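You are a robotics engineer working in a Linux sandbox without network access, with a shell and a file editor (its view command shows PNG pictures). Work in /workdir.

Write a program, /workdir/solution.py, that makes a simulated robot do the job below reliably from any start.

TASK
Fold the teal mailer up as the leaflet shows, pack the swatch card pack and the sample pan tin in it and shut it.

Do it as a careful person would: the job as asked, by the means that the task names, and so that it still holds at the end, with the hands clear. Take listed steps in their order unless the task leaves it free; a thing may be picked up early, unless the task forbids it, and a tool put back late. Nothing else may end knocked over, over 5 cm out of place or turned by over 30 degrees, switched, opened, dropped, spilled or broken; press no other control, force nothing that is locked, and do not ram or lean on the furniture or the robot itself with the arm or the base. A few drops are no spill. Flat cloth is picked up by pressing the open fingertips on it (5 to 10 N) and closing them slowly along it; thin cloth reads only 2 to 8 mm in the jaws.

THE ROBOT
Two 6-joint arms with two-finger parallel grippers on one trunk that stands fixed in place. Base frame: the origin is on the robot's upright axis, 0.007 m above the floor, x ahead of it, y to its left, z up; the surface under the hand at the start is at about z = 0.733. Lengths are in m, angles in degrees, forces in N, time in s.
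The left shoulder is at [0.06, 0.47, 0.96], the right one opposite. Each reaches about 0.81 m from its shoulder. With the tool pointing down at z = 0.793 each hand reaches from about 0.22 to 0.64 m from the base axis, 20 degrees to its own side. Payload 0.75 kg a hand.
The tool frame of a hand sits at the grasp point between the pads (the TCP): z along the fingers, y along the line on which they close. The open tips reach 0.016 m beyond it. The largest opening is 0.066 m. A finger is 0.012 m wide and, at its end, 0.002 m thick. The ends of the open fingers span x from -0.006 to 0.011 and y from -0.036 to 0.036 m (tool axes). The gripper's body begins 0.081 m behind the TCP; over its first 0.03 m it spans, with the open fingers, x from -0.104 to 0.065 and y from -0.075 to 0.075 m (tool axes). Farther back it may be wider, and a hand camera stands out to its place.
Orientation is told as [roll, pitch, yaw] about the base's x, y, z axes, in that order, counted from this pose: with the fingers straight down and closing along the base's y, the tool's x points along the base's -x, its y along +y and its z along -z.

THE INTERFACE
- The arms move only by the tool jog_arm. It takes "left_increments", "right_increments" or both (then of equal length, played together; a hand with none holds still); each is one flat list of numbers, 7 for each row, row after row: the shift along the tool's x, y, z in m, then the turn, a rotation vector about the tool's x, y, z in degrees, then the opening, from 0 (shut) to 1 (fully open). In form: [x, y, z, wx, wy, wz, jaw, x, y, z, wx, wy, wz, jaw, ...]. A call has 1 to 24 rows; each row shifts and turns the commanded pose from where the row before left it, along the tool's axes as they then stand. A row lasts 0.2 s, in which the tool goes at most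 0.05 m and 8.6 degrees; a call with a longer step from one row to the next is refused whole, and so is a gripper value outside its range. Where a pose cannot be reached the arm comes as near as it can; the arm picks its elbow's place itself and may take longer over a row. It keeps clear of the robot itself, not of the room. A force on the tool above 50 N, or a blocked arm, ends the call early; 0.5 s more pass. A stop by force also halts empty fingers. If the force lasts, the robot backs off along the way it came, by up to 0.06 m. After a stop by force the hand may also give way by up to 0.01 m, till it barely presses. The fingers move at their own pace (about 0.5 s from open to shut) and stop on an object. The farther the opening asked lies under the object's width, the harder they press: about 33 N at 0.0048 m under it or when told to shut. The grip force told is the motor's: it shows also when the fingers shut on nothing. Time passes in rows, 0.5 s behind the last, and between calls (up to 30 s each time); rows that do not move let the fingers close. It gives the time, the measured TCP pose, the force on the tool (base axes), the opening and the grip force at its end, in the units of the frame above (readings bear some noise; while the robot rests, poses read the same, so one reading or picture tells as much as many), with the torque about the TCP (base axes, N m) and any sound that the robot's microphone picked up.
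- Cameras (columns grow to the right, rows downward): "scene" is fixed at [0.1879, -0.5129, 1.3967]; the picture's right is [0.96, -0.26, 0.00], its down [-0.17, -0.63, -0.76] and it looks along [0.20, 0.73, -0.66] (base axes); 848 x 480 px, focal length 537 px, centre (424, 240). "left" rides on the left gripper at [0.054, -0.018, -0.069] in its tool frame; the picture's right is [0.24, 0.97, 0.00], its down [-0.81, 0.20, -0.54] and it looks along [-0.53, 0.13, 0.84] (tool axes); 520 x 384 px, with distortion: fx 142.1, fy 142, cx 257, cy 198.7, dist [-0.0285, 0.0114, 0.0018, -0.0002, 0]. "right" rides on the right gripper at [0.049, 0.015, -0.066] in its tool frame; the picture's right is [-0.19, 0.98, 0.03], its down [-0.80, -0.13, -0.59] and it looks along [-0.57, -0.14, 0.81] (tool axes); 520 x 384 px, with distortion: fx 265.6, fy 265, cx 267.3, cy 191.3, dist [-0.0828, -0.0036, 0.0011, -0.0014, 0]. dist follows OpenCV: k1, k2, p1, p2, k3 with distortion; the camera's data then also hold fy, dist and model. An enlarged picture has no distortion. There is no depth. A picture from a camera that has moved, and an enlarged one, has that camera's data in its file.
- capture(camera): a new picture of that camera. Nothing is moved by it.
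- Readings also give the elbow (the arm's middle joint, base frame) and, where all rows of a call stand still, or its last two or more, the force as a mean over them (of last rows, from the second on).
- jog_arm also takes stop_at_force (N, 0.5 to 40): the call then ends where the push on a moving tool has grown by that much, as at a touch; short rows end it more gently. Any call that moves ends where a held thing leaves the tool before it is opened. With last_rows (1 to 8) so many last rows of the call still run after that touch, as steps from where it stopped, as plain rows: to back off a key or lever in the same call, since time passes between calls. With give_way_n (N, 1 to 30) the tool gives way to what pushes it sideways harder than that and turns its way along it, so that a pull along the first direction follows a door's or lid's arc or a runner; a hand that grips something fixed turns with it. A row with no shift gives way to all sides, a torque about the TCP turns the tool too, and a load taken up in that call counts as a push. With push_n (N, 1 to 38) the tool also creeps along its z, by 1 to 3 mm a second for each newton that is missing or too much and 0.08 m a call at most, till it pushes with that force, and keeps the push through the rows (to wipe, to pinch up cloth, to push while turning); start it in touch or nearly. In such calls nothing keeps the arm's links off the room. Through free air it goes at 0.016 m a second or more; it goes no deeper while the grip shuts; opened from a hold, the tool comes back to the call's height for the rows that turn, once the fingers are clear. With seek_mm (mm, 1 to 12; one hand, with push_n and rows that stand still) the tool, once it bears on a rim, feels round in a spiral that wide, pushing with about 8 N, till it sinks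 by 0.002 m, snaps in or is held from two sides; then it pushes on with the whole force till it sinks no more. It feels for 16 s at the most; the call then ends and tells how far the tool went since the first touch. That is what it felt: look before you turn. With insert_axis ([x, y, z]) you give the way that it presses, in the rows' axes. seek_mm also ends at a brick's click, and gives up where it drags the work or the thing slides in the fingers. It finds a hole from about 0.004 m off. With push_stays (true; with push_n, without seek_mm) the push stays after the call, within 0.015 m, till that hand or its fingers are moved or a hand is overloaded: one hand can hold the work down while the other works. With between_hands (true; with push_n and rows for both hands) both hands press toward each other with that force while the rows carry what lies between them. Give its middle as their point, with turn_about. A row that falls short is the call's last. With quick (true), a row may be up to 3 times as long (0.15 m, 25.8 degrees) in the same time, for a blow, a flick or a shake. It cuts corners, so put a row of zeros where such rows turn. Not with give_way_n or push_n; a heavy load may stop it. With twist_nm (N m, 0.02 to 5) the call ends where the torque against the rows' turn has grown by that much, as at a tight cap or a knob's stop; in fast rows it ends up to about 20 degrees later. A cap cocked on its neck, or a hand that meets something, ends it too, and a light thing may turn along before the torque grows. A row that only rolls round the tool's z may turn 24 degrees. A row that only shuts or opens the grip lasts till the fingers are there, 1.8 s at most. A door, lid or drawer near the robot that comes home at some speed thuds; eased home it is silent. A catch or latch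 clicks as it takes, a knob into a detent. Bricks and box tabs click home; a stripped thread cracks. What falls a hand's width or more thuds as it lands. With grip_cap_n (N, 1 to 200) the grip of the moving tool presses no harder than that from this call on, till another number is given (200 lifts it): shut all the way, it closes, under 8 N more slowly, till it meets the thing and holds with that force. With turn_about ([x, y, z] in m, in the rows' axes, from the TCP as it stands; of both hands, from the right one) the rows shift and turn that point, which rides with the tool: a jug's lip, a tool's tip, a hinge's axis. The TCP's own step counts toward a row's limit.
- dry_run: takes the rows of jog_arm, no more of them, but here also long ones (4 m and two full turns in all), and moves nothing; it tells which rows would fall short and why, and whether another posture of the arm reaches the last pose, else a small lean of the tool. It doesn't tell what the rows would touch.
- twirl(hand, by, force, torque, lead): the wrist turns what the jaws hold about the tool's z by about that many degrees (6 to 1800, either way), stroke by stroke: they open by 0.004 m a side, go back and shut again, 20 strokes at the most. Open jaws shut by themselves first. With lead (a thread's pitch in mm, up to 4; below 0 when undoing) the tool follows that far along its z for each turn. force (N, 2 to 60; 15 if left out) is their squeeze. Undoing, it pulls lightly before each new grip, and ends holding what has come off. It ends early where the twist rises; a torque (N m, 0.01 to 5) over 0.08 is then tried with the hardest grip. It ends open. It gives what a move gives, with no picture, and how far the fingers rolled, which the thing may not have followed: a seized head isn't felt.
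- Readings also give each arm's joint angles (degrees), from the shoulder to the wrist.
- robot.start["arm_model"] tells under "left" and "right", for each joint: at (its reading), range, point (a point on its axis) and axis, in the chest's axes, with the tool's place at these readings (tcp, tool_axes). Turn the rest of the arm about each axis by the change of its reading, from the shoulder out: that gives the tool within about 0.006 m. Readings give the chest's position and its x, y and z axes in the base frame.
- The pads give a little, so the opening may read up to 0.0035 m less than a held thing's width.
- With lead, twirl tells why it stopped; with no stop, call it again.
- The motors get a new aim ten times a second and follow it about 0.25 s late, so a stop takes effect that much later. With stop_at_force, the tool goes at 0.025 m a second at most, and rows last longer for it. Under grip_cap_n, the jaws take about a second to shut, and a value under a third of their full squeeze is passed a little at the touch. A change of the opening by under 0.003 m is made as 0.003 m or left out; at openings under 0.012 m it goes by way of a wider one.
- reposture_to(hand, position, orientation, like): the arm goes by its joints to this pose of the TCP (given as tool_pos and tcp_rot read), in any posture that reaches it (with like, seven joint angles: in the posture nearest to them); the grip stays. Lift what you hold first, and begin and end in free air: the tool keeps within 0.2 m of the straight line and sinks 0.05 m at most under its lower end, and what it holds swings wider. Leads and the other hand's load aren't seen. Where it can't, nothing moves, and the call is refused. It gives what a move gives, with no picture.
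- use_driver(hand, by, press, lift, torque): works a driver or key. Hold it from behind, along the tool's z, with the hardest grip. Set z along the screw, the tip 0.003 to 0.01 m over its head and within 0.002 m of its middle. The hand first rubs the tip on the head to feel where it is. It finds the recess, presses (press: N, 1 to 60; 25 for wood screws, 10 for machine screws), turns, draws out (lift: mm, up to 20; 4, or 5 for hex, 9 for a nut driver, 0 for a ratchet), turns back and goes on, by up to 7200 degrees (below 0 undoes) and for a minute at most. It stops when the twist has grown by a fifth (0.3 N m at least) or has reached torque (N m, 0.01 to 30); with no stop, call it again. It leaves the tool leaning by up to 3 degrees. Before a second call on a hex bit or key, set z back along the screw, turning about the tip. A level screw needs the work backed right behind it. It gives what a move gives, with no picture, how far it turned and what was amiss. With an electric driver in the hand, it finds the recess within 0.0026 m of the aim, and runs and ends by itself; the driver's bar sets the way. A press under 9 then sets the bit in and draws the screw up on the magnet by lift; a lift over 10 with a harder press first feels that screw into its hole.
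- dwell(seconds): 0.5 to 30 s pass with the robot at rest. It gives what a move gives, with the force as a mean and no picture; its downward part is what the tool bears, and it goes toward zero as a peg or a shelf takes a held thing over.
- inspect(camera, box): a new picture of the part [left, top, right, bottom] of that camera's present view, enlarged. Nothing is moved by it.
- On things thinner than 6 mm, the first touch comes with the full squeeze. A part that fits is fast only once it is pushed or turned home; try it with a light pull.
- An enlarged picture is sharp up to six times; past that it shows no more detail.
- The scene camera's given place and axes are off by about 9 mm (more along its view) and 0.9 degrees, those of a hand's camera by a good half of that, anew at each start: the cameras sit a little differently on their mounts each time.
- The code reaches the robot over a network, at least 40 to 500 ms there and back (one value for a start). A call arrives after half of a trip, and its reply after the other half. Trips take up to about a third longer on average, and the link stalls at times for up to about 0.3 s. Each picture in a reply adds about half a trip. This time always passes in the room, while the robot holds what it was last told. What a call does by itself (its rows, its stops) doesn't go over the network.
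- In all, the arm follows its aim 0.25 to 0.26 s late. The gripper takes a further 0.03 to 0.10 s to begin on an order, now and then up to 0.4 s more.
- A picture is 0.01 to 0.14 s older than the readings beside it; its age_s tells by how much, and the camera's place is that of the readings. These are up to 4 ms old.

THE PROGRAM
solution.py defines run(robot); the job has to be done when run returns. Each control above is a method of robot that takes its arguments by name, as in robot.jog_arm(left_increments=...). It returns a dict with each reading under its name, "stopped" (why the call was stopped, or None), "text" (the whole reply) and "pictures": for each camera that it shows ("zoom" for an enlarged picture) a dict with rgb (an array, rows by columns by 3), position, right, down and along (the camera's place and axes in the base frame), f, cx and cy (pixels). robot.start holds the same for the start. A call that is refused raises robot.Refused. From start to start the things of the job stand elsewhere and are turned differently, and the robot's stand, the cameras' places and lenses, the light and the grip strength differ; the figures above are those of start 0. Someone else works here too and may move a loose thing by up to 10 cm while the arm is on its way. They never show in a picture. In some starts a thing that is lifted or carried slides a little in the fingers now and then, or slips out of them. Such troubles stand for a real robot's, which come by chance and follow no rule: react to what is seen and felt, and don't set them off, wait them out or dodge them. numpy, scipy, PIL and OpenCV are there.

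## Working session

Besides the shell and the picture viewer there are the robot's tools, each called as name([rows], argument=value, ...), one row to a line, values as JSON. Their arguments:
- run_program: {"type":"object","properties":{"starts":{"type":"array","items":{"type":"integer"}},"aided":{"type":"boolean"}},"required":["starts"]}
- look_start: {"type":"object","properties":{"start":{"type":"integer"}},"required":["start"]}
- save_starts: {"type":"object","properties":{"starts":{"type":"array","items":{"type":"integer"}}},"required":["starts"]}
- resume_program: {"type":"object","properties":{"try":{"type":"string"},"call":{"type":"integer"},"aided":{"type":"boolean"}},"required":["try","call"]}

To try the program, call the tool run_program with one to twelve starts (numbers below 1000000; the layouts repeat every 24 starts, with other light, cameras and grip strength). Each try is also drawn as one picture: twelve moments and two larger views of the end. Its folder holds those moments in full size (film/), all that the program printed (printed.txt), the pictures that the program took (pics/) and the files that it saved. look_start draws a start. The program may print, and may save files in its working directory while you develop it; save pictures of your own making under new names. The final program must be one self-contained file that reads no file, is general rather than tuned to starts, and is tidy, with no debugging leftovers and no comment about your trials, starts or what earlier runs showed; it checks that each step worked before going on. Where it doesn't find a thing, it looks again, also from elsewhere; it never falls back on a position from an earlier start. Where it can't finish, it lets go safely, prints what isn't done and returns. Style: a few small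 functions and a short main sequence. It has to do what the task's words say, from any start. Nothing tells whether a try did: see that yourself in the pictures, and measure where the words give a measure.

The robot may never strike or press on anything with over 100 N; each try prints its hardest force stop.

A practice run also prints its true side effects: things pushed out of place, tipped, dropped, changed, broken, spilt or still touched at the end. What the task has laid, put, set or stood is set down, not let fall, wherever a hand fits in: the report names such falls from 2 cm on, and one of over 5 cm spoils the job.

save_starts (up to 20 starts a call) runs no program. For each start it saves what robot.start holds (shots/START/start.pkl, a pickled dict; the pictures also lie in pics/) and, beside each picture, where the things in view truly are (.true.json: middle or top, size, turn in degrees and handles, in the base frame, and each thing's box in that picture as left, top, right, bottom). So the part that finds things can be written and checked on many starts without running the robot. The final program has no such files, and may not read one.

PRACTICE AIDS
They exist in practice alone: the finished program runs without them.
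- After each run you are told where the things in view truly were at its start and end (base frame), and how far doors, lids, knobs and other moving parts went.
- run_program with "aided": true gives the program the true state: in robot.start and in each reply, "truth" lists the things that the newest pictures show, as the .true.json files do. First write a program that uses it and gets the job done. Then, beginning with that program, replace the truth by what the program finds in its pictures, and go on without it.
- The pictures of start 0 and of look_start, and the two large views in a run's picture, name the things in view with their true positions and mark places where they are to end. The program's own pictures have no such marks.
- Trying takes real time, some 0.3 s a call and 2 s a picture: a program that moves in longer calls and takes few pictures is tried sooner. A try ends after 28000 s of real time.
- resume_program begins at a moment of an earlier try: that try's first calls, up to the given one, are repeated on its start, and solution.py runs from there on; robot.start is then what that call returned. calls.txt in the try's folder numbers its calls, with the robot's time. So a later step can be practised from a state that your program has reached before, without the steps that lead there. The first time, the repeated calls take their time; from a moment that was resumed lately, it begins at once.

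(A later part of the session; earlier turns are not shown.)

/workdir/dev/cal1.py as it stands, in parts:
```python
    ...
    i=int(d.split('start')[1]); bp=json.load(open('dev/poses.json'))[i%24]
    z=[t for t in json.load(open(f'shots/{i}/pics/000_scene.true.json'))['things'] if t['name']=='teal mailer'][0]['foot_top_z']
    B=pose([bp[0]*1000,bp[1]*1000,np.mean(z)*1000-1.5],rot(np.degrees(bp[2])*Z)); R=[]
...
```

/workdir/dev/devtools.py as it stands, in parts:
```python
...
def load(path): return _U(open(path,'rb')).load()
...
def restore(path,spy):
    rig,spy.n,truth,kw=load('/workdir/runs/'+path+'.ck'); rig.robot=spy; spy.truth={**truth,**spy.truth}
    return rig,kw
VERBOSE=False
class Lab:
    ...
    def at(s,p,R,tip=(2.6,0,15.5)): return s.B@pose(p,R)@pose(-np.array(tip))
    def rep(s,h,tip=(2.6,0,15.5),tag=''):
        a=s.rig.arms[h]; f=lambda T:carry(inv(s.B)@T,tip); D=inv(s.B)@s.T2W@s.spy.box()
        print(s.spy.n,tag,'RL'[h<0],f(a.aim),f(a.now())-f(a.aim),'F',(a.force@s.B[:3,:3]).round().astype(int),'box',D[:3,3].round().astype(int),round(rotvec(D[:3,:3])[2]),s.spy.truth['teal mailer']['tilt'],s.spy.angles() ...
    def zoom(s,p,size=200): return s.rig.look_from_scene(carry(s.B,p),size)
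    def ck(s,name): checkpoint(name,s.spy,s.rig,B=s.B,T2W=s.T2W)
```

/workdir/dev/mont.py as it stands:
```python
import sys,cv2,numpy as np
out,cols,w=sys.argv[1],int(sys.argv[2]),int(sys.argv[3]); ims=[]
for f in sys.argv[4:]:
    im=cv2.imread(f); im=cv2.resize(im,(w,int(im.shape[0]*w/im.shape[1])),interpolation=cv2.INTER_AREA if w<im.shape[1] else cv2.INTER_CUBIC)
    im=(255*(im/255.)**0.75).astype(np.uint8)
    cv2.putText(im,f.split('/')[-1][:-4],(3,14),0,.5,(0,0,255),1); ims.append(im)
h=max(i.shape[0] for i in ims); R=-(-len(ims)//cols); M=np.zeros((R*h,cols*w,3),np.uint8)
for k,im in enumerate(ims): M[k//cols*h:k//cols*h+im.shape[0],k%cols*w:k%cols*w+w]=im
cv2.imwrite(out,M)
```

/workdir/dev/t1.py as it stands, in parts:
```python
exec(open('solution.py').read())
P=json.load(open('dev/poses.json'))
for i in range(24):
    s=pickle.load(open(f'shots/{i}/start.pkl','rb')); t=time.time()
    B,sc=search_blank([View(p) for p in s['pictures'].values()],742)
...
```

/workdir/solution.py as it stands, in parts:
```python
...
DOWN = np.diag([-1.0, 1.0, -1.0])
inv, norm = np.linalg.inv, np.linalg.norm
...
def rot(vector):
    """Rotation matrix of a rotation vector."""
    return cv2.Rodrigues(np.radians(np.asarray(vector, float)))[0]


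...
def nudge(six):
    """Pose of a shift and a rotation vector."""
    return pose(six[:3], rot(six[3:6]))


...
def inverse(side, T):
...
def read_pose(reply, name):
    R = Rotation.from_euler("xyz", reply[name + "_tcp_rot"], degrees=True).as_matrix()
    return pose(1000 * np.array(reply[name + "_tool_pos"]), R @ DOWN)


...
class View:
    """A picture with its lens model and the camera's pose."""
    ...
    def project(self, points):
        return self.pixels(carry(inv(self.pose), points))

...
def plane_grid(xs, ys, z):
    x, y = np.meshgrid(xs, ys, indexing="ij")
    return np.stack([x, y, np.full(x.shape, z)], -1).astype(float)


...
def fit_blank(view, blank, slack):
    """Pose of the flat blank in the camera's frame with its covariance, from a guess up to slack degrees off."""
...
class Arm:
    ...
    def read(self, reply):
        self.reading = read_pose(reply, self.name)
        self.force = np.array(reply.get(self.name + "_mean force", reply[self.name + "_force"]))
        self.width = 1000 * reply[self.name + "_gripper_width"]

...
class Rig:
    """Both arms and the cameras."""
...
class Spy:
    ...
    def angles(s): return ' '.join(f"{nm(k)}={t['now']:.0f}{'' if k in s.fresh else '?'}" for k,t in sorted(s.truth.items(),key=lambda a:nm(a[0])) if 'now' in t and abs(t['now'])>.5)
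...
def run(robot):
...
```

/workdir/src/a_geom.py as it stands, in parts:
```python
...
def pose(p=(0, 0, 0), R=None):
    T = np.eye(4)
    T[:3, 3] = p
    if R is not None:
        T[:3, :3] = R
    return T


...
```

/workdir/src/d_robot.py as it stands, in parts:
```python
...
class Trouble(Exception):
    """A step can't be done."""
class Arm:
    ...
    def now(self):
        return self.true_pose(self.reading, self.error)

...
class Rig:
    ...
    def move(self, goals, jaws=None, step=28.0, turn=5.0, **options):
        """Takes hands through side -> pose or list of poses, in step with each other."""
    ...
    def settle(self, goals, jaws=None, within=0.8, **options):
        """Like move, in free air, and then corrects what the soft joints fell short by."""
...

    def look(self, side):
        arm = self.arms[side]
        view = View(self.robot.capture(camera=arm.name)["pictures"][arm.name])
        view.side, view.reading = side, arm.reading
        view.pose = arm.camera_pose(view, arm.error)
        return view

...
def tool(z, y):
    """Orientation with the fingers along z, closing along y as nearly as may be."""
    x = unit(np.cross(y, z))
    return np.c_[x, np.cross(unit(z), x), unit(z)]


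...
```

resume_program(try="009_start23", call=30, aided=true)

```text
start 23: the program crashed; ended at 62 s after 0 calls; force stops 0; side effects: none; picture: runs/010_start23/film.png
truly, at the start (base frame, m): teal mailer middle [0.37, 0.098, 0.749], turned -97.0 degrees; swatch card pack middle [0.332, -0.267, 0.756], turned 110.0 degrees; teal mailer inside top [0.374, 0.097, 0.751], turned -97.0 degrees; sample pan tin middle [0.589, 0.262, 0.758], turned -125.0 degrees; teal mailer right inner wall middle [0.349, -0.077, 0.749], turned to -0.0 degrees (shut 90.0, open 0.0); teal mailer right wall top middle [0.353, -0.046, 0.749], turned to -0.0 degrees (shut 90.0, open 0.0); teal mailer right outer wall middle [0.357, -0.014, 0.749], turned to -0.0 degrees (shut 90.0, open 0.0); teal mailer right front ear middle [0.279, 0.005, 0.749], turned to -0.0 degrees (shut 90.0, open 0.0); teal mailer right back ear middle [0.436, -0.013, 0.749], turned to 0.0 degrees (shut 90.0, open 0.0); teal mailer right lid wing middle [0.518, -0.013, 0.749], turned to 0.0 degrees (shut 90.0, open 0.0); teal mailer left front ear middle [0.303, 0.209, 0.749], turned to -0.0 degrees (shut 90.0, open 0.0); teal mailer front wall middle [0.29, 0.107, 0.749], turned to -0.0 degrees (shut 90.0, open 0.0); teal mailer back wall middle [0.45, 0.088, 0.749], turned to -0.0 degrees (shut 90.0, open 0.0); teal mailer left outer wall middle [0.383, 0.21, 0.749], turned to -0.0 degrees (shut 90.0, open 0.0); teal mailer left wall top middle [0.387, 0.242, 0.749], turned to -0.0 degrees (shut 90.0, open 0.0); teal mailer left inner wall middle [0.391, 0.273, 0.749], turned to -0.0 degrees (shut 90.0, open 0.0)
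truly, at the end (base frame, m): teal mailer middle [0.37, 0.098, 0.749], turned -97.0 degrees; swatch card pack middle [0.332, -0.267, 0.756], turned 110.0 degrees; teal mailer inside top [0.374, 0.097, 0.751], turned -97.0 degrees; sample pan tin middle [0.589, 0.262, 0.758], turned -125.0 degrees; teal mailer left inner wall middle [0.391, 0.273, 0.749], turned to -0.0 degrees (shut 90.0, open 0.0); teal mailer left wall top middle [0.387, 0.242, 0.749], turned to -0.0 degrees (shut 90.0, open 0.0); teal mailer left front ear middle [0.303, 0.209, 0.749], turned to -0.0 degrees (shut 90.0, open 0.0); teal mailer left outer wall middle [0.383, 0.21, 0.749], turned to -0.0 degrees (shut 90.0, open 0.0); teal mailer left back ear middle [0.461, 0.19, 0.749], turned to 0.0 degrees (shut 90.0, open 0.0); teal mailer front wall middle [0.29, 0.107, 0.749], turned to -0.0 degrees (shut 90.0, open 0.0); teal mailer right inner wall middle [0.349, -0.077, 0.749], turned to -0.0 degrees (shut 90.0, open 0.0); teal mailer left lid wing middle [0.54, 0.171, 0.749], turned to 0.0 degrees (shut 90.0, open 0.0); teal mailer back wall middle [0.45, 0.088, 0.749], turned to -0.0 degrees (shut 90.0, open 0.0); teal mailer right wall top middle [0.353, -0.046, 0.749], turned to -0.0 degrees (shut 90.0, open 0.0)
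truly, parts that move: teal mailer right inner wall turns from 90 (shut) to 0 (open) degrees: -0 at the start, -0 to -0 on the way, -0 at the end; teal mailer right wall top turns from 90 (shut) to 0 (open) degrees: -0 at the start, -0 to -0 on the way, -0 at the end; teal mailer right outer wall turns from 90 (shut) to 0 (open) degrees: -0 at the start, -0 to -0 on the way, -0 at the end; teal mailer right front ear turns from 90 (shut) to 0 (open) degrees: -0 at the start, -0 to -0 on the way, -0 at the end; teal mailer right back ear turns from 90 (shut) to 0 (open) degrees: 0 at the start, 0 to 0 on the way, 0 at the end; teal mailer right lid wing turns from 90 (shut) to 0 (open) degrees: 0 at the start, 0 to 0 on the way, 0 at the end; teal mailer left front ear turns from 90 (shut) to 0 (open) degrees: -0 at the start, -0 to -0 on the way, -0 at the end; teal mailer front wall turns from 90 (shut) to 0 (open) degrees: -0 at the start, -0 to -0 on the way, -0 at the end
Traceback (most recent call last):
  File "solution.py", line 556, in run
    rig.move({-1:at([-30,0,80],RL),1:at([215,-25,80],RR,tip)},{-1:0,1:66})
    ~~~~~~~~^^^^^^^^^^^^^^^^^^^^^^^^^^^^^^^^^^^^^^^^^^^^^^^^^^^^^^^^^^^^^^
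  File "solution.py", line 395, in move
    return self.play(paths, **options)
           ~~~~~~~~~^^^^^^^^^^^^^^^^^^
  File "solution.py", line 372, in play
    [v for k in range(first, min(count, first + 24)) for v in self.arms[s].row(*path[min(k, len(path) - 1)])]
                                                              ~~~~~~~~~~~~~~~~^^^^^^^^^^^^^^^^^^^^^^^^^^^^^^
  File "solution.py", line 345, in row
    command = forward(self.side, q + DEAD_BAND * self.way + self.bias)
                                                            ^^^^^^^^^
AttributeError: 'Arm' object has no attribute 'bias'
```

```bash
cd /workdir && python3 - <<'E'
s=open('dev/devtools.py').read()
s=s.replace("""    return rig,kw
""","""    if hasattr(spy._r,'mock'): spy._r.mock(rig)
    new=Rig(spy)
    for a,b in((rig,new),(rig.arms[1],new.arms[1]),(rig.arms[-1],new.arms[-1])):
        for k,v in b.__dict__.items(): a.__dict__.setdefault(k,v)
    return rig,kw
""").replace("hasattr(spy._r,'mock')","type(spy._r).__name__=='Mock'")
open('dev/devtools.py','w').write(s)
E
cat > dev/smoke.py <<'E'
# kinematic stand-in for the robot: catches typos, over-long rows and joint limits before a real try
import io,contextlib,sys,traceback
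exec(open('solution.py').read())
class Mock:
    class Refused(Exception): pass
    def __init__(s):
        s.start=pickle.load(open('/workdir/shots/23/start.pkl','rb')); s.start['truth']=json.load(open('/workdir/shots/23/pics/000_scene.true.json'))['things']
        s.T={h:read_pose(s.start,h) for h in('left','right')}; s.w={h:.066 for h in s.T}; s.warn={}; s.n=0
    def mock(s,rig):
        s.T={a.name:a.command for a in rig.arms.values()}
    def jog_arm(s,**k):
        r=dict(s.start); r['truth']=None; s.n+=1
        for h,sd in(('left',-1),('right',1)):
            for row in np.reshape(k.get(h+'_increments',[]),(-1,7)):
                assert norm(row[:3])<=.05 and norm(row[3:6])<=8.6,(s.n,h,row)
                s.T[h]=s.T[h]@nudge(np.r_[row[:3]*1000,row[3:6]]); s.w[h]=row[6]*.066
                q=inverse(sd,s.T[h])
                if q[1]>69 or q[2]<14 or abs(q[3])>172 or not 8<q[4]<124 or abs(q[5])>173: s.warn[s.n,h]=q.round()
            r[h+'_tool_pos']=s.T[h][:3,3]/1000; r[h+'_tcp_rot']=Rotation.from_matrix(s.T[h][:3,:3]@DOWN).as_euler('xyz',degrees=True); r[h+'_gripper_width']=s.w[h]
        return r
    def dwell(s,**k): return s.jog_arm()
    def dry_run(s,**k): return {'text':'every row is in reach'}
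    def capture(s,camera): return {'pictures':s.start['pictures']}
    def inspect(s,camera,box): return {'pictures':{'zoom':s.start['pictures'][camera]}}
os.makedirs('/tmp/smoke',exist_ok=True); os.chdir('/tmp/smoke'); m=Mock()
_restore=restore
def restore(path,spy):
    spy.truth={}; return _restore(path,spy)
try:
    with contextlib.redirect_stdout(io.StringIO()): run(m)
    print('smoke ok',m.n,list(m.warn.items())[:6])
except Exception: print(traceback.format_exc()[-900:])
E
cat > mk.sh <<'E'
#!/bin/bash
# usage: mk.sh <<EOF (run function) EOF ; mk.sh - reuses the last one
cd /workdir; [ "$1" = "-" ] || cat > dev/last_run.py
cat src/[a-y]_*.py dev/devtools.py dev/last_run.py > solution.py; python3 -m py_compile solution.py && { [ -n "$NOSMOKE" ] || python3 dev/smoke.py; }
E
sed -n '/^VERBOSE=True/,$p' solution.py > /tmp/r.py; ./mk.sh < /tmp/r.py
```

```text
smoke ok 19 []
```

resume_program(try="009_start23", call=30, aided=true)

```text
start 23: the program ran to its end; ended at 94 s after 21 calls; force stops 9, the hardest at 56 N; side effects: post box is still touched; picture: runs/011_start23/film.png
truly, at the start (base frame, m): teal mailer middle [0.37, 0.098, 0.749], turned -97.0 degrees; swatch card pack middle [0.332, -0.267, 0.756], turned 110.0 degrees; teal mailer inside top [0.374, 0.097, 0.751], turned -97.0 degrees; sample pan tin middle [0.589, 0.262, 0.758], turned -125.0 degrees; teal mailer right inner wall middle [0.349, -0.077, 0.749], turned to -0.0 degrees (shut 90.0, open 0.0); teal mailer right wall top middle [0.353, -0.046, 0.749], turned to -0.0 degrees (shut 90.0, open 0.0); teal mailer right outer wall middle [0.357, -0.014, 0.749], turned to -0.0 degrees (shut 90.0, open 0.0); teal mailer right front ear middle [0.279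, 0.005, 0.749], turned to -0.0 degrees (shut 90.0, open 0.0); teal mailer right back ear middle [0.436, -0.013, 0.749], turned to 0.0 degrees (shut 90.0, open 0.0); teal mailer right lid wing middle [0.518, -0.013, 0.749], turned to 0.0 degrees (shut 90.0, open 0.0); teal mailer left front ear middle [0.303, 0.209, 0.749], turned to -0.0 degrees (shut 90.0, open 0.0); teal mailer front wall middle [0.29, 0.107, 0.749], turned to -0.0 degrees (shut 90.0, open 0.0); teal mailer back wall middle [0.45, 0.088, 0.749], turned to -0.0 degrees (shut 90.0, open 0.0); teal mailer left outer wall middle [0.383, 0.21, 0.749], turned to -0.0 degrees (shut 90.0, open 0.0); teal mailer left wall top middle [0.387, 0.242, 0.749], turned to -0.0 degrees (shut 90.0, open 0.0); teal mailer left inner wall middle [0.391, 0.273, 0.749], turned to -0.0 degrees (shut 90.0, open 0.0)
truly, at the end (base frame, m): teal mailer middle [0.37, 0.098, 0.749], turned -97.0 degrees; swatch card pack middle [0.332, -0.267, 0.756], turned 110.0 degrees; teal mailer inside top [0.374, 0.097, 0.751], turned -97.0 degrees; sample pan tin middle [0.589, 0.262, 0.758], turned -125.0 degrees; teal mailer right inner wall middle [0.349, -0.077, 0.75], turned to -0.0 degrees (shut 90.0, open 0.0); teal mailer right wall top middle [0.353, -0.046, 0.75], turned to -0.0 degrees (shut 90.0, open 0.0); teal mailer left outer wall middle [0.383, 0.209, 0.75], turned to 0.0 degrees (shut 90.0, open 0.0); teal mailer back wall middle [0.45, 0.088, 0.749], turned to -0.0 degrees (shut 90.0, open 0.0); teal mailer front wall middle [0.29, 0.107, 0.75], turned to 0.0 degrees (shut 90.0, open 0.0); teal mailer right outer wall middle [0.357, -0.014, 0.75], turned to 0.0 degrees (shut 90.0, open 0.0); teal mailer left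 back ear middle [0.461, 0.19, 0.75], turned to 0.0 degrees (shut 90.0, open 0.0); teal mailer left front ear middle [0.304, 0.209, 0.75], turned to 0.0 degrees (shut 90.0, open 0.0); teal mailer left wall top middle [0.387, 0.242, 0.75], turned to -0.0 degrees (shut 90.0, open 0.0); teal mailer right front ear middle [0.279, 0.005, 0.75], turned to 0.0 degrees (shut 90.0, open 0.0); teal mailer left inner wall middle [0.391, 0.273, 0.75], turned to -0.0 degrees (shut 90.0, open 0.0); teal mailer right back ear middle [0.436, -0.013, 0.75], turned to 0.0 degrees (shut 90.0, open 0.0)
truly, parts that move: teal mailer right inner wall turns from 90 (shut) to 0 (open) degrees: -0 at the start, -0 to -0 on the way, -0 at the end; teal mailer right wall top turns from 90 (shut) to 0 (open) degrees: -0 at the start, -0 to -0 on the way, -0 at the end; teal mailer right outer wall turns from 90 (shut) to 0 (open) degrees: -0 at the start, -0 to -0 on the way, 0 at the end; teal mailer right front ear turns from 90 (shut) to 0 (open) degrees: -0 at the start, -0 to -0 on the way, 0 at the end; teal mailer right back ear turns from 90 (shut) to 0 (open) degrees: 0 at the start, 0 to 0 on the way, 0 at the end; teal mailer right lid wing turns from 90 (shut) to 0 (open) degrees: 0 at the start, 0 to 0 on the way, 0 at the end; teal mailer left front ear turns from 90 (shut) to 0 (open) degrees: -0 at the start, -0 to -0 on the way, 0 at the end; teal mailer front wall turns from 90 (shut) to 0 (open) degrees: -0 at the start, -0 to -0 on the way, 0 at the end
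ed in row 4 (right hand): the force on the tool passed its limit at 50 N (the readings are from after the stop); the commanded pose is now the measured one
40  R [214.8 -26.2   0.9] [0. 0. 0.] F [ 7 -3  7] box [0 0 0] 0 0 
  !! 41 stops so far: 2, the hardest at 56 N | stopped in row 5 (right hand): the force on the tool passed its limit at 56 N (the readings are from after the stop); the commanded pose is now the measured one
41  R [214.7 -26.2   1. ] [0. 0. 0.] F [ 8 -2  9] box [0 0 0] 0 0 
  !! 42 stops so far: 3, the hardest at 56 N | stopped in row 6 (right hand): the force on the tool passed its limit at 55 N (the readings are from after the stop); the commanded pose is now the measured one
42  R [214.6 -26.2   1. ] [0. 0. 0.] F [ 7 -2  8] box [0 0 0] 0 0 
  !! 44 stops so far: 4, the hardest at 56 N | stopped in row 6 (right hand): the force on the tool passed its limit at 54 N (the readings are from after the stop); the commanded pose is now the measured one
44  R [214.6 -26.1   1. ] [0. 0. 0.] F [ 7 -1  9] box [0 0 0] 0 0 
  !! 45 stops so far: 5, the hardest at 56 N | stopped in row 6 (right hand): the force on the tool passed its limit at 55 N (the readings are from after the stop); the commanded pose is now the measured one
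45  R [214.6 -26.    1.2] [0. 0. 0.] F [ 7 -1  9] box [0 0 0] 0 0 
  !! 46 stops so far: 6, the hardest at 56 N | stopped in row 6 (right hand): the force on the tool passed its limit at 53 N (the readings are from after the stop); the commanded pose is now the measured one
46  R [214.5 -25.9   1.3] [0. 0. 0.] F [ 7 -2  9] box [0 0 0] 0 0 
  !! 47 stops so far: 7, the hardest at 56 N | stopped in row 6 (right hand): the force on the tool passed its limit at 51 N (the readings are from after the stop); the commanded pose is now the measured one
47  R [214.4 -25.9   1.3] [0. 0. 0.] F [ 7 -1  9] box [0 0 0] 0 0 
  !! 49 stops so far: 8, the hardest at 56 N | stopped in row 6 (right hand): the force on the tool passed its limit at 54 N (the readings are from after the stop); the commanded pose is now the measured one
49  R [214.4 -25.9   1.4] [0. 0. 0.] F [ 7 -3  9] box [0 0 0] 0 0 
  !! 50 stops so far: 9, the hardest at 56 N | stopped in row 6 (right hand): the force on the tool passed its limit at 56 N (the readings are from after the stop); the commanded pose is now the measured one
50  R [214.3 -26.    1.3] [0. 0. 0.] F [ 7 -2  9] box [0 0 0] 0 0 
  !! 51 stops so far: 9, the hardest at 56 N
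CHECKPOINT under call 51 t 94.0
```

```bash
cd /workdir && head -12 runs/011_start23/printed.txt | cut -c1-200
```

```text
   settle [array([-2. ,  2.2,  0.1]), array([-2.2,  0.8, -1.1])]
   settle [array([ 0.2,  0. , -1.1]), array([1.3, 0.4, 0.8])]
   settle [array([-0.3, -0.5, -0.8]), array([ 0.7, -0.8,  0.2])]
36  L [-30.   0.   6.] [0.4 1.3 0.9] F [-4 -6  2] box [0 0 0] 0 0 
36  R [215. -25.   3.] [-0.3 -1.   0.6] F [ 4 -2  5] box [0 0 0] 0 0 
37  L [-30.   0.   4.] [0.6 1.3 1.1] F [-4 -4  4] box [0 0 0] 0 0 
37  R [215. -25.   1.] [-0.4 -1.1  0.5] F [ 8 -4  8] box [0 0 0] 0 0 
38  L [-30.   0.   2.] [0.5 1.3 2.4] F [-5 -4  4] box [0 0 0] 0 0 
38  R [215. -25.  -1.] [-0.3 -0.9  2.4] F [10 -5 12] box [0 0 0] 0 0 
39  L [-30.   0.  -1.] [0.5 1.3 5.2] F [-6 -6 10] box [0 0 0] 0 0 
39  R [215. -25.  -2.] [-0.3 -0.9  3.2] F [14 -7 15] box [0 0 0] 0 0 
  !! 40 stops so far: 1, the hardest at 50 N | stopped in row 4 (right hand): the force on the tool passed its limit at 50 N (the readings are from after the stop); the commanded pose is now the measu
```

```bash
cd /workdir && ./mk.sh <<'E'
def run(robot):
    L=Lab(robot,'009_start23/cal'); rig=L.rig; at=L.at
    RL=tool([.3,0,-1],-X); RR=tool([-.45,0,-1],-X); tip=(2.6,-33,16)
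    rig.move({-1:at([-40,0,80],RL),1:at([215,-25,80],RR,tip)},{-1:0,1:66})
    rig.settle({-1:at([-40,0,10],RL),1:at([205.5,-25,7],RR,tip)})
    rig.move({-1:at([-40,0,-2],RL),1:at([205.5,-25,.5],RR,tip)},step=3); L.rep(-1); L.rep(1,tip)
    L.zoom([200,-25,10],100)
    for x,z in ((203.5,1),(202,1.5),(200.5,2),(199.5,3),(199,5),(199,8),(198,12),(196,18),(192,25),(185,30),(170,30),(150,30),(130,30)):
        if not rig.move({1:at([x,-25,z],RR,tip)},step=3): break
        L.rep(1,tip)
        if z in(5,18): L.zoom([200,-25,10],100)
    L.ck('under')
E
```

```text
smoke ok 20 []
```

resume_program(try="009_start23", call=30, aided=true)

```text
start 23: the program ran to its end; ended at 94 s after 23 calls; force stops 0; side effects: post box is still touched; post box right inner is still touched; picture: runs/012_start23/film.png
truly, at the start (base frame, m): teal mailer middle [0.37, 0.098, 0.749], turned -97.0 degrees; swatch card pack middle [0.332, -0.267, 0.756], turned 110.0 degrees; teal mailer inside top [0.374, 0.097, 0.751], turned -97.0 degrees; sample pan tin middle [0.589, 0.262, 0.758], turned -125.0 degrees; teal mailer right inner wall middle [0.349, -0.077, 0.749], turned to -0.0 degrees (shut 90.0, open 0.0); teal mailer right wall top middle [0.353, -0.046, 0.749], turned to -0.0 degrees (shut 90.0, open 0.0); teal mailer right outer wall middle [0.357, -0.014, 0.749], turned to -0.0 degrees (shut 90.0, open 0.0); teal mailer right front ear middle [0.279, 0.005, 0.749], turned to -0.0 degrees (shut 90.0, open 0.0); teal mailer right back ear middle [0.436, -0.013, 0.749], turned to 0.0 degrees (shut 90.0, open 0.0); teal mailer right lid wing middle [0.518, -0.013, 0.749], turned to 0.0 degrees (shut 90.0, open 0.0); teal mailer left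 front ear middle [0.303, 0.209, 0.749], turned to -0.0 degrees (shut 90.0, open 0.0); teal mailer front wall middle [0.29, 0.107, 0.749], turned to -0.0 degrees (shut 90.0, open 0.0); teal mailer back wall middle [0.45, 0.088, 0.749], turned to -0.0 degrees (shut 90.0, open 0.0); teal mailer left outer wall middle [0.383, 0.21, 0.749], turned to -0.0 degrees (shut 90.0, open 0.0); teal mailer left wall top middle [0.387, 0.242, 0.749], turned to -0.0 degrees (shut 90.0, open 0.0); teal mailer left inner wall middle [0.391, 0.273, 0.749], turned to -0.0 degrees (shut 90.0, open 0.0)
truly, at the end (base frame, m): teal mailer middle [0.386, 0.142, 0.749], turned -98.0 degrees; swatch card pack middle [0.332, -0.267, 0.756], turned 110.0 degrees; teal mailer inside top [0.39, 0.141, 0.751], turned -98.0 degrees; sample pan tin middle [0.593, 0.272, 0.758], turned -121.0 degrees; teal mailer right inner wall middle [0.363, -0.03, 0.762], turned to 14.6 degrees (shut 90.0, open 0.0); teal mailer right wall top middle [0.367, -0.002, 0.75], turned to 9.8 degrees (shut 90.0, open 0.0); teal mailer right outer wall middle [0.371, 0.03, 0.749], turned to -0.0 degrees (shut 90.0, open 0.0); teal mailer front wall middle [0.306, 0.152, 0.75], turned to 0.2 degrees (shut 90.0, open 0.0); teal mailer back wall middle [0.466, 0.131, 0.75], turned to 0.0 degrees (shut 90.0, open 0.0); teal mailer right front ear middle [0.294, 0.051, 0.75], turned to 0.1 degrees (shut 90.0, open 0.0); teal mailer left outer wall middle [0.4, 0.253, 0.75], turned to 0.2 degrees (shut 90.0, open 0.0); teal mailer left front ear middle [0.321, 0.254, 0.75], turned to 0.5 degrees (shut 90.0, open 0.0); teal mailer left back ear middle [0.477, 0.233, 0.75], turned to 0.6 degrees (shut 90.0, open 0.0);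 teal mailer right back ear middle [0.451, 0.03, 0.75], turned to 0.1 degrees (shut 90.0, open 0.0); teal mailer left wall top middle [0.405, 0.286, 0.75], turned to -0.1 degrees (shut 90.0, open 0.0); teal mailer lid middle [0.544, 0.121, 0.75], turned to -0.0 degrees (shut 90.0, open 0.0)
truly, parts that move: teal mailer right inner wall turns from 90 (shut) to 0 (open) degrees: -0 at the start, -0 to 14.9 on the way, 14.6 at the end; teal mailer right wall top turns from 90 (shut) to 0 (open) degrees: -0 at the start, -0 to 11.1 on the way, 9.8 at the end; teal mailer right outer wall turns from 90 (shut) to 0 (open) degrees: -0 at the start, -0 to 2.2 on the way, -0 at the end; teal mailer right front ear turns from 90 (shut) to 0 (open) degrees: -0 at the start, -0 to 0.1 on the way, 0.1 at the end; teal mailer right back ear turns from 90 (shut) to 0 (open) degrees: 0 at the start, 0 to 0.1 on the way, 0.1 at the end; teal mailer right lid wing turns from 90 (shut) to 0 (open) degrees: 0 at the start, 0 to 0 on the way, 0 at the end; teal mailer left front ear turns from 90 (shut) to 0 (open) degrees: -0 at the start, -0 to 0.6 on the way, 0.5 at the end; teal mailer front wall turns from 90 (shut) to 0 (open) degrees: -0 at the start, -0 to 0.2 on the way, 0.2 at the end
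36  L [-40.   0.  -2.] [0.1 0.8 6.1] F [-3 -3 15] box [0 0 0] 0 0 
36  R [205.5 -25.    0.5] [0.4 0.  1.1] F [ 6 -5  4] box [0 0 0] 0 0 
38  R [203.5 -25.    1. ] [1.2 0.9 0.7] F [ 6 -3  2] box [0 0 0] 0 0 
39  R [202.  -25.    1.5] [1.9 1.  0.3] F [ 7 -4  3] box [0 0 0] 0 0 
40  R [200.5 -25.    2. ] [ 3.   1.  -0.3] F [10 -4  6] box [0 0 0] 0 0 
41  R [199.5 -25.    3. ] [ 4.1  0.9 -0.8] F [10 -4  1] box [0 0 0] 0 0 
42  R [199. -25.   5.] [ 4.3  0.8 -2.7] F [ 6  0 -3] box [0 0 0] 0 0 
44  R [199. -25.   8.] [ 4.5  0.8 -5.6] F [ 3  2 -5] box [0 0 0] 0 0 
45  R [198. -25.  12.] [ 5.5  0.8 -5.8] F [ 4 -1 -6] box [0 0 0] 0 0 Rout=2 Rtop=1
46  R [196. -25.  18.] [ 7.2  0.8 -7.8] F [ 5 -1 -6] box [0 0 0] 0 0 Rinn=2 Rout=2 Rtop=2
48  R [192. -25.  25.] [ 10.    0.9 -10. ] F [ 8 -1 -5] box [0 0 0] 0 0 Rinn=5 Rout=2 Rtop=5
49  R [185. -25.  30.] [ 15.5   0.9 -10.7] F [22 -7  4] box [0 0 0] 0 0 Rinn=10 Rtop=8
50  R [170. -25.  30.] [15.6  3.6 -6.1] F [27 -9  9] box [-12   4   0] 0 0 Lbe=1 Lfe=1 Rinn=14 Rtop=11
51  R [150. -25.  30.] [18.7  6.7 -7. ] F [34 -9 10] box [-28   7   0] 0 0 Lbe=1 Lfe=1 Rinn=15 Rtop=10
52  R [130. -25.  30.] [21.1  8.7 -7.7] F [36 -8 12] box [-46  11   0] 0 0 Lbe=1 Rinn=15 Rtop=10
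CHECKPOINT under call 53 t 93.8
```

```bash
cd /workdir && python3 dev/mont.py view/m.png 3 520 $(ls runs/012_start23/pics/*zoom.png | tail -3); ./mk.sh <<'E'
def run(robot):
    L=Lab(robot,'009_start23/cal'); rig=L.rig; at=L.at
    RL=tool([.3,0,-1],-X); RR=tool([-1.2,0,-1],-X); tip=(2.6,-33,16)
    rig.move({-1:at([30,0,80],RL),1:at([215,-25,80],RR,tip)},{-1:0,1:66})
    rig.settle({-1:at([30,0,10],RL),1:at([205,-25,7],RR,tip)})
    rig.move({-1:at([30,0,-2],RL),1:at([205,-25,1.8],RR,tip)},step=3); L.rep(-1); L.rep(1,tip)
    L.ck('edge')
    for x,z,j in ((203.5,2.3,66),(202,2.5,66),(201,2.5,66),(201,2.5,62),(203,2.5,58),(205,2.5,52),(207,2.5,44),(209,2.5,34),(211,2.5,22),(211,2.5,10),(211,2.5,0),(218,2.5,0),(230,2.5,0)):
        if not rig.move({1:at([x,-25,z],RR,tip)},{1:j},step=3): break
        L.rep(1,(2.6,-rig.arms[1].width/2,16),f'w{rig.arms[1].width:.1f} g{rig.reply["right_grip_force"]}')
    L.spy.dwell(seconds=20); L.rep(1)
    L.ck('under')
E
```

```text
smoke ok 22 []
```

View /workdir/view/m.png

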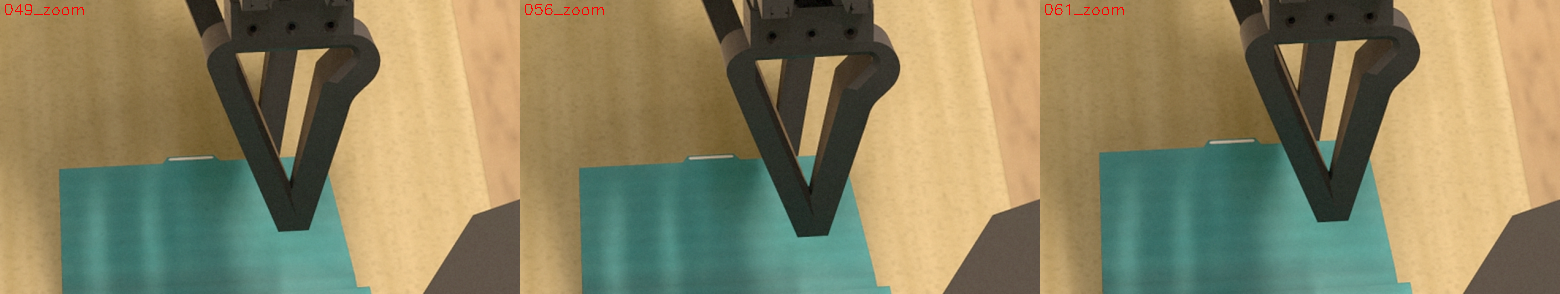

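resume_program(try="009_start23", call=30, aided=true)

```text
start 23: the program ran to its end; ended at 112 s after 22 calls; force stops 0; side effects: post box is still touched; picture: runs/013_start23/film.png
truly, at the start (base frame, m): teal mailer middle [0.37, 0.098, 0.749], turned -97.0 degrees; swatch card pack middle [0.332, -0.267, 0.756], turned 110.0 degrees; teal mailer inside top [0.374, 0.097, 0.751], turned -97.0 degrees; sample pan tin middle [0.589, 0.262, 0.758], turned -125.0 degrees; teal mailer right inner wall middle [0.349, -0.077, 0.749], turned to -0.0 degrees (shut 90.0, open 0.0); teal mailer right wall top middle [0.353, -0.046, 0.749], turned to -0.0 degrees (shut 90.0, open 0.0); teal mailer right outer wall middle [0.357, -0.014, 0.749], turned to -0.0 degrees (shut 90.0, open 0.0); teal mailer right front ear middle [0.279, 0.005, 0.749], turned to -0.0 degrees (shut 90.0, open 0.0); teal mailer right back ear middle [0.436, -0.013, 0.749], turned to 0.0 degrees (shut 90.0, open 0.0); teal mailer right lid wing middle [0.518, -0.013, 0.749], turned to 0.0 degrees (shut 90.0, open 0.0); teal mailer left front ear middle [0.303, 0.209, 0.749], turned to -0.0 degrees (shut 90.0, open 0.0); teal mailer front wall middle [0.29, 0.107, 0.749], turned to -0.0 degrees (shut 90.0, open 0.0); teal mailer back wall middle [0.45, 0.088, 0.749], turned to -0.0 degrees (shut 90.0, open 0.0); teal mailer left outer wall middle [0.383, 0.21, 0.749], turned to -0.0 degrees (shut 90.0, open 0.0); teal mailer left wall top middle [0.387, 0.242, 0.749], turned to -0.0 degrees (shut 90.0, open 0.0); teal mailer left inner wall middle [0.391, 0.273, 0.749], turned to -0.0 degrees (shut 90.0, open 0.0)
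truly, at the end (base frame, m): teal mailer middle [0.37, 0.098, 0.749], turned -97.0 degrees; swatch card pack middle [0.332, -0.267, 0.756], turned 110.0 degrees; teal mailer inside top [0.374, 0.098, 0.751], turned -97.0 degrees; sample pan tin middle [0.589, 0.262, 0.758], turned -125.0 degrees; teal mailer right inner wall middle [0.349, -0.077, 0.75], turned to 0.4 degrees (shut 90.0, open 0.0); teal mailer back wall middle [0.45, 0.089, 0.749], turned to -0.0 degrees (shut 90.0, open 0.0); teal mailer right outer wall middle [0.357, -0.014, 0.749], turned to -0.0 degrees (shut 90.0, open 0.0); teal mailer right wall top middle [0.353, -0.046, 0.75], turned to 0.2 degrees (shut 90.0, open 0.0); teal mailer front wall middle [0.291, 0.108, 0.75], turned to 0.0 degrees (shut 90.0, open 0.0); teal mailer right back ear middle [0.437, -0.013, 0.75], turned to 0.0 degrees (shut 90.0, open 0.0); teal mailer right front ear middle [0.28, 0.006, 0.75], turned to 0.0 degrees (shut 90.0, open 0.0); teal mailer left outer wall middle [0.383, 0.21, 0.75], turned to 0.0 degrees (shut 90.0, open 0.0); teal mailer left back ear middle [0.461, 0.19, 0.75], turned to 0.0 degrees (shut 90.0, open 0.0); teal mailer left front ear middle [0.304, 0.209, 0.75], turned to 0.0 degrees (shut 90.0, open 0.0); teal mailer lid middle [0.529, 0.079, 0.749], turned to 0.0 degrees (shut 90.0, open 0.0); teal mailer right lid wing middle [0.518, -0.013, 0.75], turned to 0.0 degrees (shut 90.0, open 0.0)
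truly, parts that move: teal mailer right inner wall turns from 90 (shut) to 0 (open) degrees: -0 at the start, -0 to 0.4 on the way, 0.4 at the end; teal mailer right wall top turns from 90 (shut) to 0 (open) degrees: -0 at the start, -0 to 0.2 on the way, 0.2 at the end; teal mailer right outer wall turns from 90 (shut) to 0 (open) degrees: -0 at the start, -0 to -0 on the way, -0 at the end; teal mailer right front ear turns from 90 (shut) to 0 (open) degrees: -0 at the start, -0 to -0 on the way, 0 at the end; teal mailer right back ear turns from 90 (shut) to 0 (open) degrees: 0 at the start, 0 to 0 on the way, 0 at the end; teal mailer right lid wing turns from 90 (shut) to 0 (open) degrees: 0 at the start, 0 to 0 on the way, 0 at the end; teal mailer left front ear turns from 90 (shut) to 0 (open) degrees: -0 at the start, -0 to -0 on the way, 0 at the end; teal mailer front wall turns from 90 (shut) to 0 (open) degrees: -0 at the start, -0 to -0 on the way, 0 at the end
36  L [30. -0. -2.] [2.6 2.7 6.3] F [-1 -1  6] box [0 0 0] 0 0 
36  R [205.  -25.    1.8] [ 0.1 -0.6  4. ] F [ 4 -4  4] box [0 0 0] 0 0 
CHECKPOINT edge call 37 t 73.5
38 w66.0 g0.0 R [203.5 -25.    2.3] [1.4 0.6 1.7] F [ 5 -3  5] box [0 0 0] 0 0 
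39 w66.0 g0.1 R [202.  -25.    2.5] [ 1.2 -0.7  2. ] F [ 6 -3  4] box [0 0 0] 0 0 
40 w66.0 g0.1 R [201.  -25.    2.5] [ 1.8 -0.3  1.9] F [ 6 -3  4] box [0 0 0] 0 0 
41 w62.1 g0.6 R [199.8 -25.    4. ] [2.7 0.  0.5] F [ 7 -4  4] box [0 0 0] 0 0 
42 w58.2 g0.0 R [200.5 -25.    5.5] [ 2.7 -0.3 -0.3] F [-3  3 -2] box [0 0 0] 0 0 
43 w52.3 g0.0 R [200.6 -25.    7.8] [ 2.2 -0.4 -0.3] F [-6  4 -6] box [0 0 0] 0 0 
44 w44.2 g0.1 R [200.  -25.   10.9] [ 1.2 -1.  -0.3] F [-5  5 -6] box [0 0 0] 0 0 
45 w34.3 g0.0 R [198.9 -25.   14.7] [ 1.7 -1.7 -0.8] F [-5  4 -6] box [0 0 0] 0 0 
46 w22.1 g0.1 R [196.9 -25.   19.4] [ 2.6 -1.8 -0.6] F [-5  4 -6] box [0 0 0] 0 0 
47 w10.1 g0.1 R [193.1 -25.   24. ] [ 2.6 -2.3 -0.6] F [-4  3 -6] box [0 0 0] 0 0 
48 w0.0 g24.9 R [189.9 -25.   27.9] [ 3.1 -2.1 -1. ] F [-3  2 -6] box [0 0 0] 0 0 
49 w0.0 g24.3 R [196.9 -25.   27.9] [ 0.9 -0.3 -0.4] F [-5  4 -6] box [0 0 0] 0 0 
50 w0.0 g24.3 R [208.9 -25.   27.9] [ 0.7 -1.6 -0.5] F [-5  4 -6] box [0 0 0] 0 0 
51  R [209.3 -25.   28.2] [ 0.7 -1.6 -0.5] F [-5  4 -6] box [0 0 0] 0 0 
CHECKPOINT under call 52 t 112.3
```

```bash
cd /workdir && python3 - <<'E'
s=open('src/d_robot.py').read()
s=s.replace("""    def look(self, side):""","""    def touch(self, side, goal, depth=0.0):
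        \"\"\"Lowers the hand to goal and on till it sinks no more; leaves it aimed depth mm under that touch.\"\"\"
        arm = self.arms[side]
        self.move({side: goal}, step=4)
        for _ in range(8):
            before = arm.now()[2, 3]
            self.move({side: pose(-2 * Z) @ arm.aim})
            if before - arm.now()[2, 3] < 0.4 and (arm.now() - arm.aim)[2, 3] > 3 and arm.force[2] > 6:
                break
        else:
            raise Trouble("the hand met nothing where it should have touched down")
        touched = arm.now()
        self.move({side: pose((touched[2, 3] - depth - arm.aim[2, 3]) * Z) @ arm.aim})
        return touched

    def look(self, side):""")
open('src/d_robot.py','w').write(s)
E
./mk.sh <<'E' | tail -1
def run(robot):
    L=Lab(robot,'009_start23/cal'); rig=L.rig; at=L.at
    RL=tool([.3,0,-1],-X); RR=tool([-.8,0,-1],-X); tip=(2.6,-33,16)
    rig.move({-1:at([-40,0,80],RL),1:at([215,-25,80],RR,tip)},{-1:0,1:66})
    rig.settle({-1:at([-40,0,10],RL),1:at([205.5,-25,7],RR,tip)})
    rig.touch(-1,at([-40,0,3],RL),6); L.rep(-1); rig.touch(1,at([205.5,-25,0],RR,tip),1); L.rep(1,tip)
    L.ck('edge')
    for x,z in ((203,1),(200.5,2),(199.5,5),(199,10),(197,16),(194,24),(190,30),(186,35),(205,35),(212,12),(208,6),(190,6),(180,10),(180,30),(160,50),(200,20)):
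        if not rig.move({1:at([x,-25,z],RR,tip)},step=3): break
        L.rep(1,tip)
    L.spy.dwell(seconds=20); L.rep(1)
    L.ck('under')
E
```

```text
(no output)
```

resume_program(try="009_start23", call=30, aided=true)

```text
start 23: the program ran to its end; ended at 129 s after 30 calls; force stops 0; side effects: post box is still touched; picture: runs/014_start23/film.png
truly, at the start (base frame, m): teal mailer middle [0.37, 0.098, 0.749], turned -97.0 degrees; swatch card pack middle [0.332, -0.267, 0.756], turned 110.0 degrees; teal mailer inside top [0.374, 0.097, 0.751], turned -97.0 degrees; sample pan tin middle [0.589, 0.262, 0.758], turned -125.0 degrees; teal mailer right inner wall middle [0.349, -0.077, 0.749], turned to -0.0 degrees (shut 90.0, open 0.0); teal mailer right wall top middle [0.353, -0.046, 0.749], turned to -0.0 degrees (shut 90.0, open 0.0); teal mailer right outer wall middle [0.357, -0.014, 0.749], turned to -0.0 degrees (shut 90.0, open 0.0); teal mailer right front ear middle [0.279, 0.005, 0.749], turned to -0.0 degrees (shut 90.0, open 0.0); teal mailer right back ear middle [0.436, -0.013, 0.749], turned to 0.0 degrees (shut 90.0, open 0.0); teal mailer right lid wing middle [0.518, -0.013, 0.749], turned to 0.0 degrees (shut 90.0, open 0.0); teal mailer left front ear middle [0.303, 0.209, 0.749], turned to -0.0 degrees (shut 90.0, open 0.0); teal mailer front wall middle [0.29, 0.107, 0.749], turned to -0.0 degrees (shut 90.0, open 0.0); teal mailer back wall middle [0.45, 0.088, 0.749], turned to -0.0 degrees (shut 90.0, open 0.0); teal mailer left outer wall middle [0.383, 0.21, 0.749], turned to -0.0 degrees (shut 90.0, open 0.0); teal mailer left wall top middle [0.387, 0.242, 0.749], turned to -0.0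 degrees (shut 90.0, open 0.0); teal mailer left inner wall middle [0.391, 0.273, 0.749], turned to -0.0 degrees (shut 90.0, open 0.0)
truly, at the end (base frame, m): teal mailer middle [0.371, 0.099, 0.749], turned -97.0 degrees; swatch card pack middle [0.332, -0.267, 0.756], turned 110.0 degrees; teal mailer inside top [0.375, 0.099, 0.751], turned -97.0 degrees; sample pan tin middle [0.589, 0.262, 0.758], turned -125.0 degrees; teal mailer right inner wall middle [0.35, -0.076, 0.75], turned to 2.4 degrees (shut 90.0, open 0.0); teal mailer left outer wall middle [0.384, 0.211, 0.75], turned to 0.0 degrees (shut 90.0, open 0.0); teal mailer right wall top middle [0.354, -0.045, 0.75], turned to -1.5 degrees (shut 90.0, open 0.0); teal mailer back wall middle [0.451, 0.09, 0.749], turned to 0.0 degrees (shut 90.0, open 0.0); teal mailer right outer wall middle [0.358, -0.013, 0.75], turned to 0.2 degrees (shut 90.0, open 0.0); teal mailer front wall middle [0.291, 0.109, 0.75], turned to 0.0 degrees (shut 90.0, open 0.0); teal mailer left back ear middle [0.462, 0.191, 0.75], turned to 0.0 degrees (shut 90.0, open 0.0); teal mailer left front ear middle [0.305, 0.21, 0.75], turned to 0.0 degrees (shut 90.0, open 0.0); teal mailer left wall top middle [0.388, 0.243, 0.75], turned to -0.0 degrees (shut 90.0, open 0.0); teal mailer right front ear middle [0.28, 0.007, 0.75], turned to 0.0 degrees (shut 90.0, open 0.0); teal mailer left inner wall middle [0.392, 0.274, 0.75], turned to -0.0 degrees (shut 90.0, open 0.0); teal mailer right back ear middle [0.437, -0.012, 0.75], turned to 0.0 degrees (shut 90.0, open 0.0)
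truly, parts that move: teal mailer right inner wall turns from 90 (shut) to 0 (open) degrees: -0 at the start, -0 to 16.9 on the way, 2.4 at the end; teal mailer right wall top turns from 90 (shut) to 0 (open) degrees: -0 at the start, -2.2 to 10.9 on the way, -1.5 at the end; teal mailer right outer wall turns from 90 (shut) to 0 (open) degrees: -0 at the start, -0 to 1.2 on the way, 0.2 at the end; teal mailer right front ear turns from 90 (shut) to 0 (open) degrees: -0 at the start, -0 to -0 on the way, 0 at the end; teal mailer right back ear turns from 90 (shut) to 0 (open) degrees: 0 at the start, 0 to 0 on the way, 0 at the end; teal mailer right lid wing turns from 90 (shut) to 0 (open) degrees: 0 at the start, 0 to 0 on the way, 0 at the end; teal mailer left front ear turns from 90 (shut) to 0 (open) degrees: -0 at the start, -0 to -0 on the way, 0 at the end; teal mailer front wall turns from 90 (shut) to 0 (open) degrees: -0 at the start, -0 to -0 on the way, 0 at the end
38  L [-40.    0.   -1.8] [ 0.1 -0.7  5.9] F [-6 -7 14] box [0 0 0] 0 0 
41  R [205.5 -25.    1.1] [-1.5  1.4  1.1] F [-3  2 -4] box [0 0 0] 0 0 
CHECKPOINT edge call 42 t 77.9
43  R [203. -25.   1.] [0.8 0.4 0.7] F [ 9 -4  8] box [0 0 0] 0 0 
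44  R [200.5 -25.    2. ] [ 3.   0.5 -0.3] F [15 -6  8] box [0 0 0] 0 0 
45  R [199.5 -25.    5. ] [ 4.1  0.3 -3. ] F [ 8 -2 -4] box [0 0 0] 0 0 
46  R [199. -25.  10.] [ 4.5  0.4 -5.9] F [ 6  0 -5] box [0 0 0] 0 0 Rout=1
47  R [197. -25.  16.] [ 6.2  0.5 -6.8] F [10 -1 -5] box [0 0 0] 0 0 Rinn=2 Rout=1 Rtop=2
48  R [194. -25.  24.] [ 7.7  0.4 -7.5] F [10 -2 -5] box [0 0 0] 0 0 Rinn=7 Rtop=7
49  R [190. -25.  30.] [ 9.9  0.5 -8.3] F [14 -4 -2] box [0 0 0] 0 0 Rinn=11 Rtop=9
50  R [186. -25.  35.] [10.7  0.5 -5.9] F [22 -6  3] box [0 0 0] 0 0 Rinn=17 Rtop=11
51  R [205. -25.  35.] [ 0.9 -0.9 -0.4] F [-6  5 -5] box [0 0 0] 0 0 Rinn=4
52  R [212. -25.  12.] [0.9 1.6 1.3] F [-1  0  4] box [0 0 0] 0 0 Rinn=4
53  R [208. -25.   6.] [-0.3  0.9  3.3] F [ 6 -3  3] box [0 0 0] 0 0 Rinn=4
54  R [190. -25.   6.] [10.6  2.1 -1.9] F [ 30 -11  14] box [-1  1  0] 0 0 Rinn=2 Rtop=-2
55  R [180. -25.  10.] [-0.9  2.1  2.2] F [ 6 -3  3] box [-1  1  0] 0 0 Rinn=2 Rtop=-2
56  R [180. -25.  30.] [-1.2  0.5  1.4] F [-4  2 -5] box [-1  1  0] 0 0 Rinn=2 Rtop=-2
57  R [160. -25.  50.] [ 1.3 -0.8 -2.5] F [ 0  0 -5] box [-1  1  0] 0 0 Rinn=2 Rtop=-2
58  R [200. -25.  20.] [ 0.4 -0.5  1.6] F [0 0 2] box [-1  1  0] 0 0 Rinn=2 Rtop=-2
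59  R [174.5 -25.   41. ] [ 0.5 -0.5  1.7] F [0 0 2] box [-1  1  0] 0 0 Rinn=2 Rtop=-2
CHECKPOINT under call 60 t 129.0
```

```bash
cd /workdir
sed -i 's/^_restore=restore/Rig.touch=lambda s,side,goal,depth=0:(s.move({side:goal}),goal)[1]\n_restore=restore/' dev/smoke.py
cat > dev/t3.py <<'E'
exec(open('solution.py').read())
P=json.load(open('dev/poses.json')); ims=[]
for i in range(24):
    s=pickle.load(open(f'shots/{i}/start.pkl','rb'))
    z=[t for t in json.load(open(f'shots/{i}/pics/000_scene.true.json'))['things'] if t['name']=='teal mailer'][0]['foot_top_z'][0]*1000
    B=pose([P[i][0]*1000,P[i][1]*1000,z],rot(np.degrees(P[i][2])*Z)); v=View(s['pictures']['scene'])
    f=fit_blank(v,B,3)
    if f: v.pose=B@inv(f[0])
    g=plane_grid(np.arange(900,100,-3),np.arange(600,-600,-3),z); uv=v.project(g.reshape(-1,3))[0].reshape(*g.shape[:2],2).astype(np.float32)
    o=cv2.remap(s['pictures']['scene']['rgb'][...,::-1],uv[...,0],uv[...,1],cv2.INTER_LINEAR).copy(); h=o.copy()
    for x in range(200,900,100): cv2.line(h,(0,(900-x)//3),(400,(900-x)//3),(0,0,255) if x in(200,700) else (255,255,255))
    for y in range(-400,600,200): cv2.line(h,((600-y)//3,0),((600-y)//3,400),(0,0,255) if y==0 else (255,255,255))
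    o=cv2.addWeighted(o,.6,h,.4,0); cv2.putText(o,str(i)+('' if f else '?'),(3,16),0,.6,(255,0,0),2); ims.append(o)
cv2.imwrite('view/m.png',np.vstack([np.hstack(ims[k:k+4]) for k in range(0,24,4)]))
E
python3 dev/t3.py
```

```text
(no output)
```

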